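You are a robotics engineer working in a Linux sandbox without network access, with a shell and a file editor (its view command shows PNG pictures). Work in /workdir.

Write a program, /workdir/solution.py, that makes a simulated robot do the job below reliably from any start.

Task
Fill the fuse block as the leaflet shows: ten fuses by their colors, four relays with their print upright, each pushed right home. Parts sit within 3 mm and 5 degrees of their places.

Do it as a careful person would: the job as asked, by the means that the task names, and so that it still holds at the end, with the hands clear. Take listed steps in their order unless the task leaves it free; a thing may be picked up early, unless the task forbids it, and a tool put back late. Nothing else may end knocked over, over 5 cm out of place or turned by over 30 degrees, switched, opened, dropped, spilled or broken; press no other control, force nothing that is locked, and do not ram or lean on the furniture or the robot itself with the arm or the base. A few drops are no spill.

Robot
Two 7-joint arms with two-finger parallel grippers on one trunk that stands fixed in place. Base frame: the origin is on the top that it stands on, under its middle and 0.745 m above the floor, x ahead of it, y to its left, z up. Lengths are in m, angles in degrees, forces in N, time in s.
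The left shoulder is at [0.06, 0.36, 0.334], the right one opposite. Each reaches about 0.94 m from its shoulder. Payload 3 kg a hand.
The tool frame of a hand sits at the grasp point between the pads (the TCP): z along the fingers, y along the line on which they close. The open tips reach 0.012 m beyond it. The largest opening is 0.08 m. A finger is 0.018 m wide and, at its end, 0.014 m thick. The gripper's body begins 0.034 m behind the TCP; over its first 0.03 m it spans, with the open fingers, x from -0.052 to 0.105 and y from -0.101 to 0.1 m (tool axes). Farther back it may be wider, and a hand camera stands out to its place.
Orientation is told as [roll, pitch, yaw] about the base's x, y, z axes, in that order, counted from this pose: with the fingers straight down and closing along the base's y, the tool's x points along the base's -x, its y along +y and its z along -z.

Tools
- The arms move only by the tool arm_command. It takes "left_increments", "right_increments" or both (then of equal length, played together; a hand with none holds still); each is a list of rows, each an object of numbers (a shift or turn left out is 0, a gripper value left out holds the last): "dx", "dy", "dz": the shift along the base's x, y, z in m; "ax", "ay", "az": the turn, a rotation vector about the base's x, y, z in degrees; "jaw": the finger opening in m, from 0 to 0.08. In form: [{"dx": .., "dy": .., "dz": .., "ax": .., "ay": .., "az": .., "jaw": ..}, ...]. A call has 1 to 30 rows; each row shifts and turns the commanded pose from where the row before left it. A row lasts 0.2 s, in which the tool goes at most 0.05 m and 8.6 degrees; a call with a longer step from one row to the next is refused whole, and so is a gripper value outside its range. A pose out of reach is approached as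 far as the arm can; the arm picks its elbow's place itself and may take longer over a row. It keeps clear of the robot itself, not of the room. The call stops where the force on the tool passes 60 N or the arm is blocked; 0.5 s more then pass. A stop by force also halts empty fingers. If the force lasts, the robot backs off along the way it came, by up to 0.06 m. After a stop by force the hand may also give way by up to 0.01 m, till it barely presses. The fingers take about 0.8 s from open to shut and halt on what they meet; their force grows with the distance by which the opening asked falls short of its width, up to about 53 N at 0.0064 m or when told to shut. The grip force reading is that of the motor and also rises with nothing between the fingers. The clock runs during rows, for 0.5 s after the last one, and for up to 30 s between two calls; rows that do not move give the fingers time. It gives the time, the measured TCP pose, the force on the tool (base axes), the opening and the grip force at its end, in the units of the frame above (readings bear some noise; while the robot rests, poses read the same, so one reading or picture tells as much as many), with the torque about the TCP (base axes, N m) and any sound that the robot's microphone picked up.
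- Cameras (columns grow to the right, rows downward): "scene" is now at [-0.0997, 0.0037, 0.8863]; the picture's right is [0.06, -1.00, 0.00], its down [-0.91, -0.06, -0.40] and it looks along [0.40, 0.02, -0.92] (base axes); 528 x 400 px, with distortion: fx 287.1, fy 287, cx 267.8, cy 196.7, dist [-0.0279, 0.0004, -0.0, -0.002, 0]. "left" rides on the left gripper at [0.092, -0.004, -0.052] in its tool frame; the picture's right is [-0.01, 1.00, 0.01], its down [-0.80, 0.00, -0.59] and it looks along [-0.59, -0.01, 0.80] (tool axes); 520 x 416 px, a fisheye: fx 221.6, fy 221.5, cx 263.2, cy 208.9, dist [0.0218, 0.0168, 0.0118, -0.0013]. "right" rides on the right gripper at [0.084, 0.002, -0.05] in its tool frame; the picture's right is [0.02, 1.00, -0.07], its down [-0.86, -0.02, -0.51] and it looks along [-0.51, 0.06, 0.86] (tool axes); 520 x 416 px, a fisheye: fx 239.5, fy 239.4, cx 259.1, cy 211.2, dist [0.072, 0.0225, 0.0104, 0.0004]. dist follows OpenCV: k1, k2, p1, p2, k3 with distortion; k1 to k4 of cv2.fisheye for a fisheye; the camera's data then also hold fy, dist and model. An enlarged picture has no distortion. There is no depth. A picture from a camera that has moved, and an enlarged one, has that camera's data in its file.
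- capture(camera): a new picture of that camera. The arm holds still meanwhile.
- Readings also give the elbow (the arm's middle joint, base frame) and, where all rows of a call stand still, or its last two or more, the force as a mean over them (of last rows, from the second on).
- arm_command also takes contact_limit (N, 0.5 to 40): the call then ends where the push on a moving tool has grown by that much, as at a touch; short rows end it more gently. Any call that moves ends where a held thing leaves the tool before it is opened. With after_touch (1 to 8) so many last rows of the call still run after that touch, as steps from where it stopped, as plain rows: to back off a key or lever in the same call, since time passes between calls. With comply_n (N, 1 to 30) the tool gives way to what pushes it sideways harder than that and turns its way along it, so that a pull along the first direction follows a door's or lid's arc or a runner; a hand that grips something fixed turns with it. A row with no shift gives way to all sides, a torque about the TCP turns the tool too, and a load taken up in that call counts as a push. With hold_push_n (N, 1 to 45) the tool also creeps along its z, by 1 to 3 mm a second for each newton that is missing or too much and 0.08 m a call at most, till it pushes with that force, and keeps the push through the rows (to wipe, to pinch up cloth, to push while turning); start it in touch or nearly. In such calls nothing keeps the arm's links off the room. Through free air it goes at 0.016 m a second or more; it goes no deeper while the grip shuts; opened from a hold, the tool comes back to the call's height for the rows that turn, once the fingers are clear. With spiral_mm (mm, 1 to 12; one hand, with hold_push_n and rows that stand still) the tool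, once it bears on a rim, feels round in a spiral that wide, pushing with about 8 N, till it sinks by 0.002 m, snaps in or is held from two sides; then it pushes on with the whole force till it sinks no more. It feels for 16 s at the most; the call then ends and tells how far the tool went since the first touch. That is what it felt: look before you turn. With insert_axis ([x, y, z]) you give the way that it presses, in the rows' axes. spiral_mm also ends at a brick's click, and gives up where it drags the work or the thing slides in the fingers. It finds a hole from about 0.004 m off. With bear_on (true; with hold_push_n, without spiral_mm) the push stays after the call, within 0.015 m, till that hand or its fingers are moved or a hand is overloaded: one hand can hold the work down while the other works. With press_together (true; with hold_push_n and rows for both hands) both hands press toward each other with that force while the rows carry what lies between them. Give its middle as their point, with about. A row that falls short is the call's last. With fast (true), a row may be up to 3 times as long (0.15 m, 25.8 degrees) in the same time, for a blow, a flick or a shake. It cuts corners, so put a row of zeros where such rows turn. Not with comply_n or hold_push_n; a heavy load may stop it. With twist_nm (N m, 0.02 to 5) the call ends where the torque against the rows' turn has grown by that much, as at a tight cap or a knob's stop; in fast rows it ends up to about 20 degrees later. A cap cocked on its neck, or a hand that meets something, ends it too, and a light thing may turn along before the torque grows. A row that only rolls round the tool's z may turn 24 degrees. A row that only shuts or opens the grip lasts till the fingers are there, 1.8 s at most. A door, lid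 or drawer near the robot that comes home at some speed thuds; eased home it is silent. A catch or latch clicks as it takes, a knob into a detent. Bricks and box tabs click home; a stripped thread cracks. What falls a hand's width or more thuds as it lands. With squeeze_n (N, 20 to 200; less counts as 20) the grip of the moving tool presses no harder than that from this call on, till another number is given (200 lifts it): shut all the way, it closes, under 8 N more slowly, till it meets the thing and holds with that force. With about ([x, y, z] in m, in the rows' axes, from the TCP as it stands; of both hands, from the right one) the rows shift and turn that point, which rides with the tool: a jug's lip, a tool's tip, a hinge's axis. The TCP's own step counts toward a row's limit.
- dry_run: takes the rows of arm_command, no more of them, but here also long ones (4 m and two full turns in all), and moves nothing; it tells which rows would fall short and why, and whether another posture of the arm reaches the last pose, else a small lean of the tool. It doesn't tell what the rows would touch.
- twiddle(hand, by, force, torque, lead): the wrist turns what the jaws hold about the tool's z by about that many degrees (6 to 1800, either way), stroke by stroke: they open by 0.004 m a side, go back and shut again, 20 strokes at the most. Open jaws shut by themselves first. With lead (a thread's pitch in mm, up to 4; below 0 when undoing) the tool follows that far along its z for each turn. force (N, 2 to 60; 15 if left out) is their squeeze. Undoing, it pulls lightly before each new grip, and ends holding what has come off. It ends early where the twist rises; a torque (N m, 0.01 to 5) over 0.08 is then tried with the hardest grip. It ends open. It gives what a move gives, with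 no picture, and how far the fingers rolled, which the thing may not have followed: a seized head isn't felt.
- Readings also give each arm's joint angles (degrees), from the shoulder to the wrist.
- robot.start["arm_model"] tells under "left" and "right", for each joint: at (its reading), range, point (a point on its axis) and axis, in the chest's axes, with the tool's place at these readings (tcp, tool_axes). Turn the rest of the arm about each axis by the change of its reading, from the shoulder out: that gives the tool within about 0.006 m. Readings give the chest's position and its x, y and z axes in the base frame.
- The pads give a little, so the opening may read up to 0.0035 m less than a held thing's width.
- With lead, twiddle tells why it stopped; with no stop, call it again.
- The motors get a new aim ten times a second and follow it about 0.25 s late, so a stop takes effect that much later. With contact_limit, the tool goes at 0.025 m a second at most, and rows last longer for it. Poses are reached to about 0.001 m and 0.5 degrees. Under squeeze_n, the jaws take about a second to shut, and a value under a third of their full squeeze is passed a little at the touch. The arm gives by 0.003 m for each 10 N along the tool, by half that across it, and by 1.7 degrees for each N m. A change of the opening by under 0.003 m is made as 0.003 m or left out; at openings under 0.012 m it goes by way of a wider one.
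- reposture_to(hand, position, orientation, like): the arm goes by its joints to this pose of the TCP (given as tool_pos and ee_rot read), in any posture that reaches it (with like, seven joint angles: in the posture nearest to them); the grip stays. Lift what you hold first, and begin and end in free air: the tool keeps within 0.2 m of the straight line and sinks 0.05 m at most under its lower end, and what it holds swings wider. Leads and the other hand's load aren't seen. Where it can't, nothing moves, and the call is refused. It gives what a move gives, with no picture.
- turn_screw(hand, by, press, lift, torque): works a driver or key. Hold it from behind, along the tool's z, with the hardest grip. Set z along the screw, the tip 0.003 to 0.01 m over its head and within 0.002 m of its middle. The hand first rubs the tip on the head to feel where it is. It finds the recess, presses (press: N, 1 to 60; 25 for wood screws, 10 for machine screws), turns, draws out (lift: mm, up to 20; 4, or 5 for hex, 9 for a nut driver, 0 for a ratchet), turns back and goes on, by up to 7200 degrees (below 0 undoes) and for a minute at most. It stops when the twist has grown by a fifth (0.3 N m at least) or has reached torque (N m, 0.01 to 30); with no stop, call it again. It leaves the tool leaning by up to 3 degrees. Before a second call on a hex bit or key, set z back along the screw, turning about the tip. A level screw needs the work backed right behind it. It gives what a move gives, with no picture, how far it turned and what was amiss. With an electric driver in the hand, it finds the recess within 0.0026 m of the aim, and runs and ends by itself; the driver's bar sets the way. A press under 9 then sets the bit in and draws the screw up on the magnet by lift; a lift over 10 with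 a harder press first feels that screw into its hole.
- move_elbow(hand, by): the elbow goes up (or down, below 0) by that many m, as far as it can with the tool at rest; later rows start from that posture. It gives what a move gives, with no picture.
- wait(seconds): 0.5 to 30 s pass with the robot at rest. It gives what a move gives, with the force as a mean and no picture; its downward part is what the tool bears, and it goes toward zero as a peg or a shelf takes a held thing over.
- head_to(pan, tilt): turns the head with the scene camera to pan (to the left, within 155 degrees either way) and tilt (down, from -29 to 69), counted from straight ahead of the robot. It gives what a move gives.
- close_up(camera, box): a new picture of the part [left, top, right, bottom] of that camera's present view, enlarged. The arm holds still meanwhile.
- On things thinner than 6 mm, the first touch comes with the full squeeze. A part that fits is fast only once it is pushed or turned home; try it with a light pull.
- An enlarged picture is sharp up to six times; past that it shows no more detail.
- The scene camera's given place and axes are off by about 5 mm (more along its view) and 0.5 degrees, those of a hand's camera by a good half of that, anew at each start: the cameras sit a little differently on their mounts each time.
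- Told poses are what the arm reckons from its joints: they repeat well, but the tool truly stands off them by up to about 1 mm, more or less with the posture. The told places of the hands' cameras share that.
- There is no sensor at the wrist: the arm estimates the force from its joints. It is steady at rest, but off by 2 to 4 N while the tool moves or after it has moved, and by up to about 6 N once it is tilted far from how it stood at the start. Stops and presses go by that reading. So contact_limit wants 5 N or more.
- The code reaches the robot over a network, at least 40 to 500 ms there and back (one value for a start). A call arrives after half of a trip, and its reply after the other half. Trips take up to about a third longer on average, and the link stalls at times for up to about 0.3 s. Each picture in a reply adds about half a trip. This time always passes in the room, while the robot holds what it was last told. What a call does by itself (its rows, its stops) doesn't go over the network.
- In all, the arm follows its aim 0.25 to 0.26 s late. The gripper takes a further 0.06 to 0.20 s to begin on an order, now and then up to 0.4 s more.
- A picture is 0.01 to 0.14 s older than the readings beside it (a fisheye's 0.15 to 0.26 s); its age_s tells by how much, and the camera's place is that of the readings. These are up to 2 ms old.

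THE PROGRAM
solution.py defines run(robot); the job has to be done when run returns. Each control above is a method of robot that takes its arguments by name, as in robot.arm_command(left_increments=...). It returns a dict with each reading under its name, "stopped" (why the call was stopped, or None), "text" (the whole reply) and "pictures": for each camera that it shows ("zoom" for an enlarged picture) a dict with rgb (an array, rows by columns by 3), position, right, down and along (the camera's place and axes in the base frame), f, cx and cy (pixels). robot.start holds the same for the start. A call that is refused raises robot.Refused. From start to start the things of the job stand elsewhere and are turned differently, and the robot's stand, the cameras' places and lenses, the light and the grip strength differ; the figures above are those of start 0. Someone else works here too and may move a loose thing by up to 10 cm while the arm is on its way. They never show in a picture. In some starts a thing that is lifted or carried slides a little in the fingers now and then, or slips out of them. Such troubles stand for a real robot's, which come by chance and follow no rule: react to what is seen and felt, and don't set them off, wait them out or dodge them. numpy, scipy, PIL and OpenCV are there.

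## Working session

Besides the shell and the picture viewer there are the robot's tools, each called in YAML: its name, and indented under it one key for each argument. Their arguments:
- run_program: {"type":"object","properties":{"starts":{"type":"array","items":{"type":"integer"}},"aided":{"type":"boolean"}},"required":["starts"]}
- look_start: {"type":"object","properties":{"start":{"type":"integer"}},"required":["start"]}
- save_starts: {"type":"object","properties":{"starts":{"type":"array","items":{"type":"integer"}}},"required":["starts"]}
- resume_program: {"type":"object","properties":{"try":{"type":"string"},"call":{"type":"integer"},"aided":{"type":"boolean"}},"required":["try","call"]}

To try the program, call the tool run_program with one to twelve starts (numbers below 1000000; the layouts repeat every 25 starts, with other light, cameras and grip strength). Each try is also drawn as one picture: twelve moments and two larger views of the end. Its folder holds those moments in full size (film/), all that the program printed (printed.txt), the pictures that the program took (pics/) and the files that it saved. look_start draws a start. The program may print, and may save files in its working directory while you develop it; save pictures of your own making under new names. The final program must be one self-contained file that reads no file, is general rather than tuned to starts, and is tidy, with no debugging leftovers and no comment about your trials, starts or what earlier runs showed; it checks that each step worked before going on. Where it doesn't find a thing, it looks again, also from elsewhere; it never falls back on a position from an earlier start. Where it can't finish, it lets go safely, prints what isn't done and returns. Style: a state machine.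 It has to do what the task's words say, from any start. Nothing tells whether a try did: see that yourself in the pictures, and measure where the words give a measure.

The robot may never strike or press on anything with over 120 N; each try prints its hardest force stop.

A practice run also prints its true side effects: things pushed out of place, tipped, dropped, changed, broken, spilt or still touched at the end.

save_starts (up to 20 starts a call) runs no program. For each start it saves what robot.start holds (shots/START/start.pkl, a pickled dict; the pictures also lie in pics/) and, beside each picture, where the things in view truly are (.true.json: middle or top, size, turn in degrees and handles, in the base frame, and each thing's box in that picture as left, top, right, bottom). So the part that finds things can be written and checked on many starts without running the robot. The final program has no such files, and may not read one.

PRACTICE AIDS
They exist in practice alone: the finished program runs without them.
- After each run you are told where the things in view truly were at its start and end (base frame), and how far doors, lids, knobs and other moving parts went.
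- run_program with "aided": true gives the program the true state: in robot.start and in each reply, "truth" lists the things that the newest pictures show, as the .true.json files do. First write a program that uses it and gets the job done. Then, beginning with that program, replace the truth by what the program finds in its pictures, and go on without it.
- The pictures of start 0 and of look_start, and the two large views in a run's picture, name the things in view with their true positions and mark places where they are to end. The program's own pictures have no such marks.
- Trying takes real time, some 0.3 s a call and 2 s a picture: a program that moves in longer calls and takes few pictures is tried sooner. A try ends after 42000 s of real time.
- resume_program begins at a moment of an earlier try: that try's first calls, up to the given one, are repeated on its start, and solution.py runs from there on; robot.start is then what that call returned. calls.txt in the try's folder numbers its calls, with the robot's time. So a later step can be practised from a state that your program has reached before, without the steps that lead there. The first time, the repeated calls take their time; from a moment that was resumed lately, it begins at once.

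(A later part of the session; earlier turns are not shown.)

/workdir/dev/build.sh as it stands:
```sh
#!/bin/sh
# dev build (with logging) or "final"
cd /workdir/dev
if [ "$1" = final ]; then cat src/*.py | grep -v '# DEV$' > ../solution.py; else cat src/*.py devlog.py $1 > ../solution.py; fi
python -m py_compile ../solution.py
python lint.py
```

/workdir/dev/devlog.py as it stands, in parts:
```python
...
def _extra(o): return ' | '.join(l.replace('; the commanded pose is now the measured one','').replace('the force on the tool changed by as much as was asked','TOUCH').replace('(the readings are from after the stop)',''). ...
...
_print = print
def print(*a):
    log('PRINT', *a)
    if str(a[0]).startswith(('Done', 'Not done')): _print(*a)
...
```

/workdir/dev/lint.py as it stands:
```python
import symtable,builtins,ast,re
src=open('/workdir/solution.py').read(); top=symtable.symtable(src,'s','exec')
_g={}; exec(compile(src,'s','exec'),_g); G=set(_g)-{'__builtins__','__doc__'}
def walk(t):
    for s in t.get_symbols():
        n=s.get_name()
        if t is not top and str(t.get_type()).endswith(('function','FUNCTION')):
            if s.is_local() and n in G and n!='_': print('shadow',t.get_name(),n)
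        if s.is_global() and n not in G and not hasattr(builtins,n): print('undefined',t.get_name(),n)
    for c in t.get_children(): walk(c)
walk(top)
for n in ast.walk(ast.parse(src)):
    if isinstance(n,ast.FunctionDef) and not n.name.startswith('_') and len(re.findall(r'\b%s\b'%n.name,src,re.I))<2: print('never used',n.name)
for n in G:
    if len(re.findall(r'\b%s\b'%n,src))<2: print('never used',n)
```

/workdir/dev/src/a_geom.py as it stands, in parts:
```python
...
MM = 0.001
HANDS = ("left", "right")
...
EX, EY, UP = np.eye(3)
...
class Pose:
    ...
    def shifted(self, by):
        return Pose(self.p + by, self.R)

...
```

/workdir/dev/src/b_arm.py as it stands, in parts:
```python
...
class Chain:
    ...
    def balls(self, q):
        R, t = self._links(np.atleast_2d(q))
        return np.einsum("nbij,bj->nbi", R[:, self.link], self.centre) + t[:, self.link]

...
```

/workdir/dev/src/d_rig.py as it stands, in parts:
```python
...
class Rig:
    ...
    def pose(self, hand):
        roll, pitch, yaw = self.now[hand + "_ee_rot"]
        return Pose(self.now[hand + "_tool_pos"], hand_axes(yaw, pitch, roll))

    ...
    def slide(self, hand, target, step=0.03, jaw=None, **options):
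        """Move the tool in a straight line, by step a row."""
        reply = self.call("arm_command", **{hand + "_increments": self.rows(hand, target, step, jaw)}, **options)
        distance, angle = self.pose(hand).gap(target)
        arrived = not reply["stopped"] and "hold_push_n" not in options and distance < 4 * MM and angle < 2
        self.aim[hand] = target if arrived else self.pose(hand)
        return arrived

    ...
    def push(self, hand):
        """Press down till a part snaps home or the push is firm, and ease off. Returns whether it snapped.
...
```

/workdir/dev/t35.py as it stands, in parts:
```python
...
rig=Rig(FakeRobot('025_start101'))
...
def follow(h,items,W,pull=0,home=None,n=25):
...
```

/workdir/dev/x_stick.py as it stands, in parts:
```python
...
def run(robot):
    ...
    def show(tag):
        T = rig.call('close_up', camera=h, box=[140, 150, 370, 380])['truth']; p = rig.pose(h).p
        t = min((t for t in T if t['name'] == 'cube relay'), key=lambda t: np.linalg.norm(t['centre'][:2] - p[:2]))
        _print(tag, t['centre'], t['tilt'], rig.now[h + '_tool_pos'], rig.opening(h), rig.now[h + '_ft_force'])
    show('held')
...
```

run_program:
  starts: [101]
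  aided: true

```text
start 101: the program ran to its end; ended at 69 s after 51 calls; force stops 0; side effects: none; picture: runs/028_start101/film.png
truly, at the start (base frame, m): maxi fuse middle [0.222, -0.238, -0.006], turned -30.0 degrees; maxi fuse middle [0.289, -0.11, -0.006], turned 177.0 degrees; maxi fuse middle [0.364, -0.291, 0.012], turned 173.0 degrees; maxi fuse middle [0.367, -0.267, 0.012], turned -7.0 degrees; maxi fuse middle [0.302, -0.283, 0.012], turned 173.0 degrees; maxi fuse middle [0.501, -0.221, -0.006], turned -169.0 degrees; maxi fuse middle [0.509, -0.123, -0.006], turned -142.0 degrees; maxi fuse middle [0.444, -0.18, -0.006], turned 124.0 degrees; maxi fuse middle [0.308, -0.236, 0.012], turned 172.0 degrees; maxi fuse middle [0.305, -0.26, 0.012], turned -2.0 degrees; cube relay middle [0.225, -0.524, 0.004], turned 3.0 degrees; cube relay middle [0.22, -0.688, 0.004], turned -168.0 degrees; cube relay middle [0.305, -0.626, 0.004], turned -127.0 degrees; cube relay middle [0.398, -0.752, 0.004], turned -23.0 degrees; leaflet middle [0.616, 0.189, 0.122], turned -84.0 degrees; fuse holder middle [0.339, -0.24, -0.001], turned -97.0 degrees
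truly, at the end (base frame, m): maxi fuse middle [0.222, -0.238, -0.006], turned -30.0 degrees; maxi fuse middle [0.289, -0.11, -0.006], turned 177.0 degrees; maxi fuse middle [0.364, -0.291, 0.012], turned 173.0 degrees; maxi fuse middle [0.367, -0.267, 0.012], turned -7.0 degrees; maxi fuse middle [0.302, -0.283, 0.012], turned 173.0 degrees; maxi fuse middle [0.501, -0.221, -0.006], turned -169.0 degrees; maxi fuse middle [0.509, -0.123, -0.006], turned -142.0 degrees; maxi fuse middle [0.444, -0.18, -0.006], turned 124.0 degrees; maxi fuse middle [0.308, -0.236, 0.012], turned 172.0 degrees; maxi fuse middle [0.305, -0.26, 0.012], turned -2.0 degrees; cube relay middle [0.225, -0.524, 0.004], turned 3.0 degrees; cube relay middle [0.22, -0.688, 0.004], turned -168.0 degrees; cube relay middle [0.305, -0.626, 0.004], turned -127.0 degrees; cube relay middle [0.398, -0.752, 0.004], turned -23.0 degrees; fuse holder middle [0.339, -0.24, -0.001], turned -97.0 degrees; leaflet middle [0.615, -0.532, 0.122], turned -99.0 degrees
DRY every row is in reach
112 [0.2181, -0.2358, 0.0737] [ -90  -11  113  164 -135  -14   75] stopped in row 4 (): the arm was blocked (arm near the robot's body)
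DRY right hand would fall short: row 4 (row 4: the arm would meet the robot's body; short by 0.009 m and 0.0 degrees; another posture of the arm reaches the last pose)
down [0.343, -0.3933, 0.0688] [-102    4   86  173  -27    7  -86] t of reach, approached as far as the arm can: row 1 (row 1: the arm would meet the robot's body; short by 0.003 m and 0.0 degrees)
up [0.3451, -0.3934, 0.1237] [-140   27  117  172  -51   31  -69] 
elbow [0.345, -0.3935, 0.1237] [-144   24  123  173  -46   28  -72]  : row 1
end [0.3951, -0.392, 0.1244] [-128   18  112  165  -39   26  -75] 
DRY right hand would fall short: row 4 (row 4: the arm would meet the robot's body; short by 0.009 m and 0.0 degrees; another posture of the arm reaches the last pose)
down [0.3434, -0.3931, 0.0685] [-101    4   85  173  -27    7  -86] t of reach, approached as far as the arm can: row 1 (row 1: the arm would meet the robot's body; short by 0.003 m and 0.0 degrees)
up [0.3449, -0.3928, 0.1238] [-140   27  117  172  -51   31  -69] 
out [0.3646, -0.3922, 0.1546] [-139   33  120  169  -47   40  -70] 
end [0.3956, -0.394, 0.1239] [-125   19  109  165  -41   28  -73] 
DRY right hand would fall short: row 4 (row 4: the arm would meet the robot's body; short by 0.009 m and 0.0 degrees; another posture of the arm reaches the last pose)
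down [0.3433, -0.3936, 0.0689] [-102    4   85  173  -28    7  -86] t of reach, approached as far as the arm can: row 1 (row 1: the arm would meet the robot's body; short by 0.003 m and 0.0 degrees)
up [0.3449, -0.3928, 0.1235] [-140   27  117  172  -51   31  -69] 
repos [0.3949, -0.3929, 0.1245] [-123   21  106  164  -45   29  -71] 
end [0.3947, -0.3929, 0.1245] [-123   21  106  164  -45   29  -71]
```

```bash
cd /workdir/dev; cat > t38.py <<'E'
from t35 import *
c,m=rig.chain['left'],rig.chain['right']
def gaps(q,qr):
    b=c.balls(q)[0]; mb=m.balls(qr)[0]; d=np.linalg.norm(b[:,None]-mb,axis=-1)-c.radius[:,None]-m.radius
    return ' '.join('%d:%.3f(%d)'%(k,d[:,m.link==k].min(),c.link[d[:,m.link==k].min(1).argmin()]) for k in (0,2,3,5,6,7))
park=np.array([-37,-36,-8,148,-5,67,-42.])
it=[d for d in D if d[2]=='left' and d[4][0].p[1]<-0.2 and d[4][0].p[0]<0.4]; q=follow('left',it,np.ones(7))
for d,x in zip(it,q):
    if abs(d[4][0].p[2]-0.125)<0.01 and abs(d[3][0].p[2]-0.125)<0.01: print(d[0][4:],d[1],d[4][0].p[:2],'dev %.0f'%abs(x-d[4][1]).max(),gaps(x,park))
for q in ([33, 81, 76, 65, -77, 79, 6],[39, 85, 83, 54, -82, 89, -177],[ 33,64,54,86,-40,36,-35]): print(gaps(np.array(q,float),park))
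E
python t38.py; grep -E "repos r \[0.(3|29).*-0.6[12].*0.3[56]" ../runs/025_start122/log.txt | awk -F'[][]' '{print $8}' | sort | uniq -c; grep -B2 -A0 "isn't where" ../runs/025*/log.txt | grep -E "CONF|close" | cut -c1-150
```

```text
728
start122 216 [ 0.1783 -0.2708] dev 1 0:0.048(7) 2:0.040(7) 3:0.132(7) 5:0.266(7) 6:0.329(7) 7:0.270(7)
start122 741 [ 0.2739 -0.226 ] dev 1 0:0.103(7) 2:0.069(7) 3:0.161(7) 5:0.235(7) 6:0.289(7) 7:0.245(7)
start122 747 [ 0.2974 -0.2119] dev 0 0:0.127(7) 2:0.089(7) 3:0.181(7) 5:0.249(7) 6:0.304(7) 7:0.259(7)
start122 753 [ 0.3391 -0.37  ] dev 1 0:0.105(7) 2:0.097(7) 3:0.182(7) 5:0.153(7) 6:0.194(7) 7:0.113(7)
start122 758 [ 0.3396 -0.3713] dev 1 0:0.111(7) 2:0.110(7) 3:0.192(7) 5:0.150(7) 6:0.188(7) 7:0.095(7)
start122 1043 [ 0.2867 -0.3476] dev 61 0:0.049(7) 2:0.052(7) 3:0.138(6) 5:0.160(7) 6:0.193(7) 7:0.126(7)
start122 1050 [ 0.3392 -0.3461] dev 1 0:0.110(7) 2:0.095(7) 3:0.183(7) 5:0.166(7) 6:0.209(7) 7:0.134(7)
start122 1179 [ 0.2878 -0.3276] dev 43 0:0.060(7) 2:0.054(7) 3:0.141(6) 5:0.172(7) 6:0.209(7) 7:0.144(7)
start122 1202 [ 0.3362 -0.32  ] dev 1 0:0.111(7) 2:0.093(7) 3:0.185(7) 5:0.184(7) 6:0.228(7) 7:0.156(7)
start102 462 [ 0.187  -0.2847] dev 11 0:0.051(7) 2:0.046(7) 3:0.136(6) 5:0.241(7) 6:0.294(7) 7:0.232(7)
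start102 470 [ 0.3173 -0.2512] dev 0 0:0.187(7) 2:0.168(7) 3:0.257(6) 5:0.298(7) 6:0.353(7) 7:0.276(7)
start102 482 [ 0.239  -0.2867] dev 39 0:0.068(7) 2:0.063(6) 3:0.144(6) 5:0.187(7) 6:0.229(7) 7:0.168(7)
start102 488 [ 0.3193 -0.254 ] dev 0 0:0.146(7) 2:0.121(7) 3:0.217(7) 5:0.220(7) 6:0.270(7) 7:0.203(7)
start102 660 [ 0.2256 -0.22  ] dev 0 0:0.056(7) 2:0.032(7) 3:0.108(7) 5:0.230(7) 6:0.291(7) 7:0.259(7)
start102 760 [ 0.2974 -0.4012] dev 41 0:0.069(7) 2:0.072(6) 3:0.161(7) 5:0.176(7) 6:0.212(7) 7:0.137(7)
start102 767 [ 0.3352 -0.409 ] dev 1 0:0.103(7) 2:0.102(7) 3:0.183(7) 5:0.166(7) 6:0.207(7) 7:0.125(7)
start103 277 [ 0.1812 -0.2249] dev 0 0:0.076(7) 2:0.043(7) 3:0.120(7) 5:0.270(7) 6:0.339(7) 7:0.313(7)
start103 330 [ 0.1881 -0.3178] dev 26 0:0.046(7) 2:0.061(6) 3:0.147(6) 5:0.220(7) 6:0.262(7) 7:0.195(7)
start103 338 [ 0.3389 -0.3492] dev 1 0:0.194(7) 2:0.191(7) 3:0.279(7) 5:0.243(7) 6:0.295(7) 7:0.204(7)
0:0.084(7) 2:0.082(7) 3:0.167(7) 5:0.157(7) 6:0.195(7) 7:0.119(7)
0:0.086(7) 2:0.081(7) 3:0.162(7) 5:0.133(7) 6:0.170(7) 7:0.092(7)
0:0.036(7) 2:0.050(7) 3:0.144(7) 5:0.209(7) 6:0.250(7) 7:0.184(7)
     17 -45, -36, -1, 148, -1, 67, -46
      8 -45, -36, -1, 148, 0, 67, -46
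      1 -45, -36, -1, 149, -1, 67, -46
      2 -45, -36, -1, 149, 0, 67, -46
      1 -45, -36, -2, 148, 0, 67, -46
../runs/025_start101/log.txt-   #395 close_up left [172, 63, 342, 228] wall 867 cpu 118
../runs/025_start101/log.txt-CONFIRM 0.67 0.12 [-2.2  1.   0. ]
../runs/025_start101/log.txt-   #675 close_up right [176, 81, 346, 247] wall 1527 cpu 182
../runs/025_start101/log.txt-CONFIRM 0.62 0.08 [2.2 0.9 0. ]
```

```bash
cd /workdir/dev; cat > x_depth.py <<'E'

class R2(Rig):
    def __init__(s, robot):
        s.robot = robot; s.mount = {}; s.now = robot.start; s.aim = {h: s.pose(h) for h in HANDS}
def run(robot):
    rig = R2(robot); h = min(HANDS, key=lambda h: rig.pose(h).p[2]); top = rig.pose(h)
    def st(tag): _print(tag, ((rig.pose(h).p - top.p) / MM).round(1), rig.now[h + '_ft_force'], '%.0f' % rig.now['time_s'], _extra(rig.now).replace('stopped in row', '').replace('hand', '')[-62:])
    for off in (2.0, -2.0, 0):
        rig.slide(h, top.shifted(0.01 * UP), 0.005); a = top.shifted([off * MM, off * MM / 2, 0]); rig.slide(h, a, 0.004)
        rig.slide(h, a.shifted(-0.014 * UP), 0.002, contact_limit=6); st('touch')
        rig.slide(h, rig.aim[h], hold_push_n=14, spiral_mm=4, insert_axis=[0, 0, -1]); st('spiral')
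    for _ in range(12):
        rig.slide(h, rig.aim[h], 0.002) if 0 else None
    rig.push(h); st('push')
E
./build.sh x_depth.py | grep -v "undefined top"; grep -n "pin_length" src/f_parts.py | head; sed -n '/^def fuse_shape/,/^class/p' src/f_parts.py | head -30
```

```text
14:    def __init__(self, name, half, bevel, pins, pin_length, scale):
17:        self.pin_length = pin_length * MM * scale
22:        root, tip = -self.half[2], -self.half[2] - self.pin_length
38:        pins = Box(pose.backed(self.half[2] + self.pin_length / 2), np.r_[self.pin_half, self.pin_length / 2])
def fuse_shape(scale):
    return Shape("fuse", (4.45, 14.6, 10.8), 0.4, [[(0, y - 4), (0, y + 4)] for y in (-8.2, 8.2)], 12.7, scale)


def relay_shape(scale):
    pins = [[(x, y - 3.15), (x, y + 3.15)] for x, y in ((-8.4, 0), (8.4, 0), (0, -6.4))] + [[(-3.15, 8.6), (3.15, 8.6)]]
    return Shape("relay", (14, 14, 12.75), 0.2, pins, 11.5, scale)


def edge_field(image):
    """Edges as vectors of twice their normal's angle, of length about 1 on any clear edge."""
    logs = np.log(blur(image, 0.8) + 12)
    light = logs.mean(-1, keepdims=True)
    logs = light + 2 * blur(logs - light, 0.7)
    gx, gy = (cv2.Sobel(logs, cv2.CV_32F, dx, 1 - dx, scale=1 / 8) for dx in (1, 0))
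    xx, yy, xy = (np.einsum("ijc,ijc->ij", a, b) for a, b in ((gx, gx), (gy, gy), (gx, gy)))
    power = xx + yy
    floor = 6 * np.percentile(power[::3, ::3], 40) + 0.012 ** 2
    return np.dstack([xx - yy, 2 * xy]) / (cv2.dilate(power, np.ones((3, 3))) + floor)[..., None]


class Fitter:
```

resume_program:
  try: "023_start109"
  call: 236
  aided: true

```text
start 109: the program ran to its end; ended at 467 s after 22 calls; force stops 0; side effects: cube relay0 is still touched; picture: runs/029_start109/film.png
truly, at the start (base frame, m): maxi fuse middle [0.258, 0.23, -0.002], turned -131.0 degrees; maxi fuse middle [0.271, 0.146, 0.016], turned -172.0 degrees; maxi fuse middle [0.337, 0.155, 0.016], turned -172.0 degrees; maxi fuse middle [0.338, 0.044, -0.002], turned 6.0 degrees; maxi fuse middle [0.282, 0.07, 0.016], turned -172.0 degrees; maxi fuse middle [0.506, 0.112, -0.002], turned 130.0 degrees; maxi fuse middle [0.274, 0.121, 0.016], turned -172.0 degrees; maxi fuse middle [0.427, 0.158, -0.002], turned -117.0 degrees; maxi fuse middle [0.413, 0.069, -0.002], turned 93.0 degrees; maxi fuse middle [0.453, -0.011, -0.002], turned 112.0 degrees; cube relay middle [0.112, -0.199, 0.007], turned -81.0 degrees; cube relay middle [0.185, -0.306, 0.007], turned 95.0 degrees; cube relay middle [0.468, -0.244, 0.007], turned 167.0 degrees; cube relay middle [0.429, -0.333, 0.007], turned 135.0 degrees; leaflet middle [0.611, -0.178, 0.122], turned -92.0 degrees; outlet nut middle [0.463, 0.276, -0.001], turned -45.0 degrees
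truly, at the end (base frame, m): maxi fuse middle [0.258, 0.23, -0.002], turned -131.0 degrees; maxi fuse middle [0.271, 0.146, 0.016], turned -172.0 degrees; maxi fuse middle [0.337, 0.155, 0.016], turned -172.0 degrees; maxi fuse middle [0.195, 0.07, -0.002], turned -90.0 degrees; maxi fuse middle [0.282, 0.07, 0.016], turned -172.0 degrees; maxi fuse middle [0.506, 0.112, -0.002], turned 130.0 degrees; maxi fuse middle [0.274, 0.121, 0.016], turned -172.0 degrees; maxi fuse middle [0.427, 0.158, -0.002], turned -117.0 degrees; maxi fuse middle [0.413, 0.069, -0.002], turned 93.0 degrees; maxi fuse middle [0.453, -0.011, -0.002], turned 112.0 degrees; cube relay middle [0.112, -0.199, 0.007], turned -81.0 degrees; cube relay middle [0.347, -0.018, 0.042], turned -3.0 degrees; cube relay middle [0.468, -0.244, 0.007], turned 167.0 degrees; cube relay middle [0.429, -0.333, 0.007], turned 135.0 degrees; fuse holder middle [0.308, 0.125, 0.002], turned -82.0 degrees; leaflet middle [0.611, -0.178, 0.122], turned -92.0 degrees
touch [ 2.1  0.7 -0.6] [0.4, -1.8, 1.1] 426  pose now lies on the row's line, as far along as the tool got
spiral [-1.  -0.1 -5.7] [1.6, 0.5, 2.4] 432 1 (right ): it sank and bears again, or is held from two sides
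touch [-1.2 -0.6 -1.4] [0.1, 1.7, 0.0] 436  pose now lies on the row's line, as far along as the tool got
spiral [ 0.2  0.4 -6.3] [-0.2, -1.0, -0.9] 442 1 (right ): it sank and bears again, or is held from two sides
touch [ 0.4 -0.2 -1.6] [-0.6, -0.2, 1.1] 446  pose now lies on the row's line, as far along as the tool got
spiral [-0.2 -0.9 -6.3] [-0.3, -1.5, 1.2] 455 1 (right ): it sank and bears again, or is held from two sides
push [ -0.2  -1.1 -11.3] [-0.3, -2.9, 2.3] 467
```

resume_program:
  try: "023_start109"
  call: 422
  aided: true

```text
start 109: the program ran to its end; ended at 790 s after 17 calls; force stops 0; side effects: maxi fuse1 is still touched; picture: runs/030_start109/film.png
truly, at the start (base frame, m): maxi fuse middle [0.258, 0.23, -0.002], turned -131.0 degrees; maxi fuse middle [0.271, 0.146, 0.016], turned -172.0 degrees; maxi fuse middle [0.337, 0.155, 0.016], turned -172.0 degrees; maxi fuse middle [0.338, 0.044, -0.002], turned 6.0 degrees; maxi fuse middle [0.282, 0.07, 0.016], turned -172.0 degrees; maxi fuse middle [0.506, 0.112, -0.002], turned 130.0 degrees; maxi fuse middle [0.274, 0.121, 0.016], turned -172.0 degrees; maxi fuse middle [0.427, 0.158, -0.002], turned -117.0 degrees; maxi fuse middle [0.413, 0.069, -0.002], turned 93.0 degrees; maxi fuse middle [0.453, -0.011, -0.002], turned 112.0 degrees; cube relay middle [0.112, -0.199, 0.007], turned -81.0 degrees; cube relay middle [0.185, -0.306, 0.007], turned 95.0 degrees; cube relay middle [0.468, -0.244, 0.007], turned 167.0 degrees; cube relay middle [0.429, -0.333, 0.007], turned 135.0 degrees; leaflet middle [0.611, -0.178, 0.122], turned -92.0 degrees; outlet nut middle [0.463, 0.276, -0.001], turned -45.0 degrees
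truly, at the end (base frame, m): maxi fuse middle [0.288, -0.022, 0.039], turned 177.0 degrees; maxi fuse middle [0.195, 0.07, -0.002], turned -90.0 degrees; maxi fuse middle [0.282, 0.07, 0.016], turned -172.0 degrees; maxi fuse middle [0.506, 0.112, -0.002], turned 130.0 degrees; maxi fuse middle [0.427, 0.158, -0.002], turned -117.0 degrees; maxi fuse middle [0.413, 0.069, -0.002], turned 93.0 degrees; maxi fuse middle [0.453, -0.011, -0.002], turned 112.0 degrees; cube relay middle [0.342, -0.132, 0.043], turned -3.0 degrees; cube relay middle [0.347, -0.018, 0.042], turned -3.0 degrees; cube relay middle [0.339, -0.188, 0.041], turned -3.0 degrees; cube relay middle [0.345, -0.075, 0.042], turned -3.0 degrees; fuse holder middle [0.308, 0.125, 0.002], turned -82.0 degrees; relay holder middle [0.298, -0.317, 0.002], turned -110.0 degrees; leaflet middle [0.611, -0.178, 0.122], turned -92.0 degrees
touch [ 1.3  0.2 -3.2] [-0.6, 0.1, 2.7] 759  pose now lies on the row's line, as far along as the tool got
spiral [  0.8   0.2 -10.2] [-1.6, -1.5, 0.6] 762  1 (left ): it sank and bears again, or is held from two sides
touch [-1.8 -0.6 -1.9] [1.6, -0.5, 1.1] 767  pose now lies on the row's line, as far along as the tool got
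spiral [  0.8   0.1 -10.6] [0.0, 0.2, 4.4] 772  1 (left ): it sank and bears again, or is held from two sides
touch [ 0.5  0.4 -6.6] [-0.5, 0.6, 2.0] 777  pose now lies on the row's line, as far along as the tool got
spiral [  0.8   0.6 -10.7] [-1.6, -0.3, 1.2] 784  1 (left ): it sank and bears again, or is held from two sides
push [  1.1   0.8 -13.5] [0.1, -1.5, 2.0] 790
```

```bash
cd /workdir; wc -l dev/src/*.py; cat dev/build.sh
```

```text
    74 dev/src/a_geom.py
   168 dev/src/b_arm.py
    60 dev/src/c_cam.py
   232 dev/src/d_rig.py
   201 dev/src/e_block.py
   215 dev/src/f_parts.py
   146 dev/src/g_scene.py
   408 dev/src/h_plan.py
   159 dev/src/i_eyes.py
   380 dev/src/j_job.py
  2043 total
#!/bin/sh
# dev build (with logging) or "final"
cd /workdir/dev
if [ "$1" = final ]; then cat src/*.py | grep -v '# DEV$' > ../solution.py; else cat src/*.py devlog.py $1 > ../solution.py; fi
python -m py_compile ../solution.py
python lint.py
```

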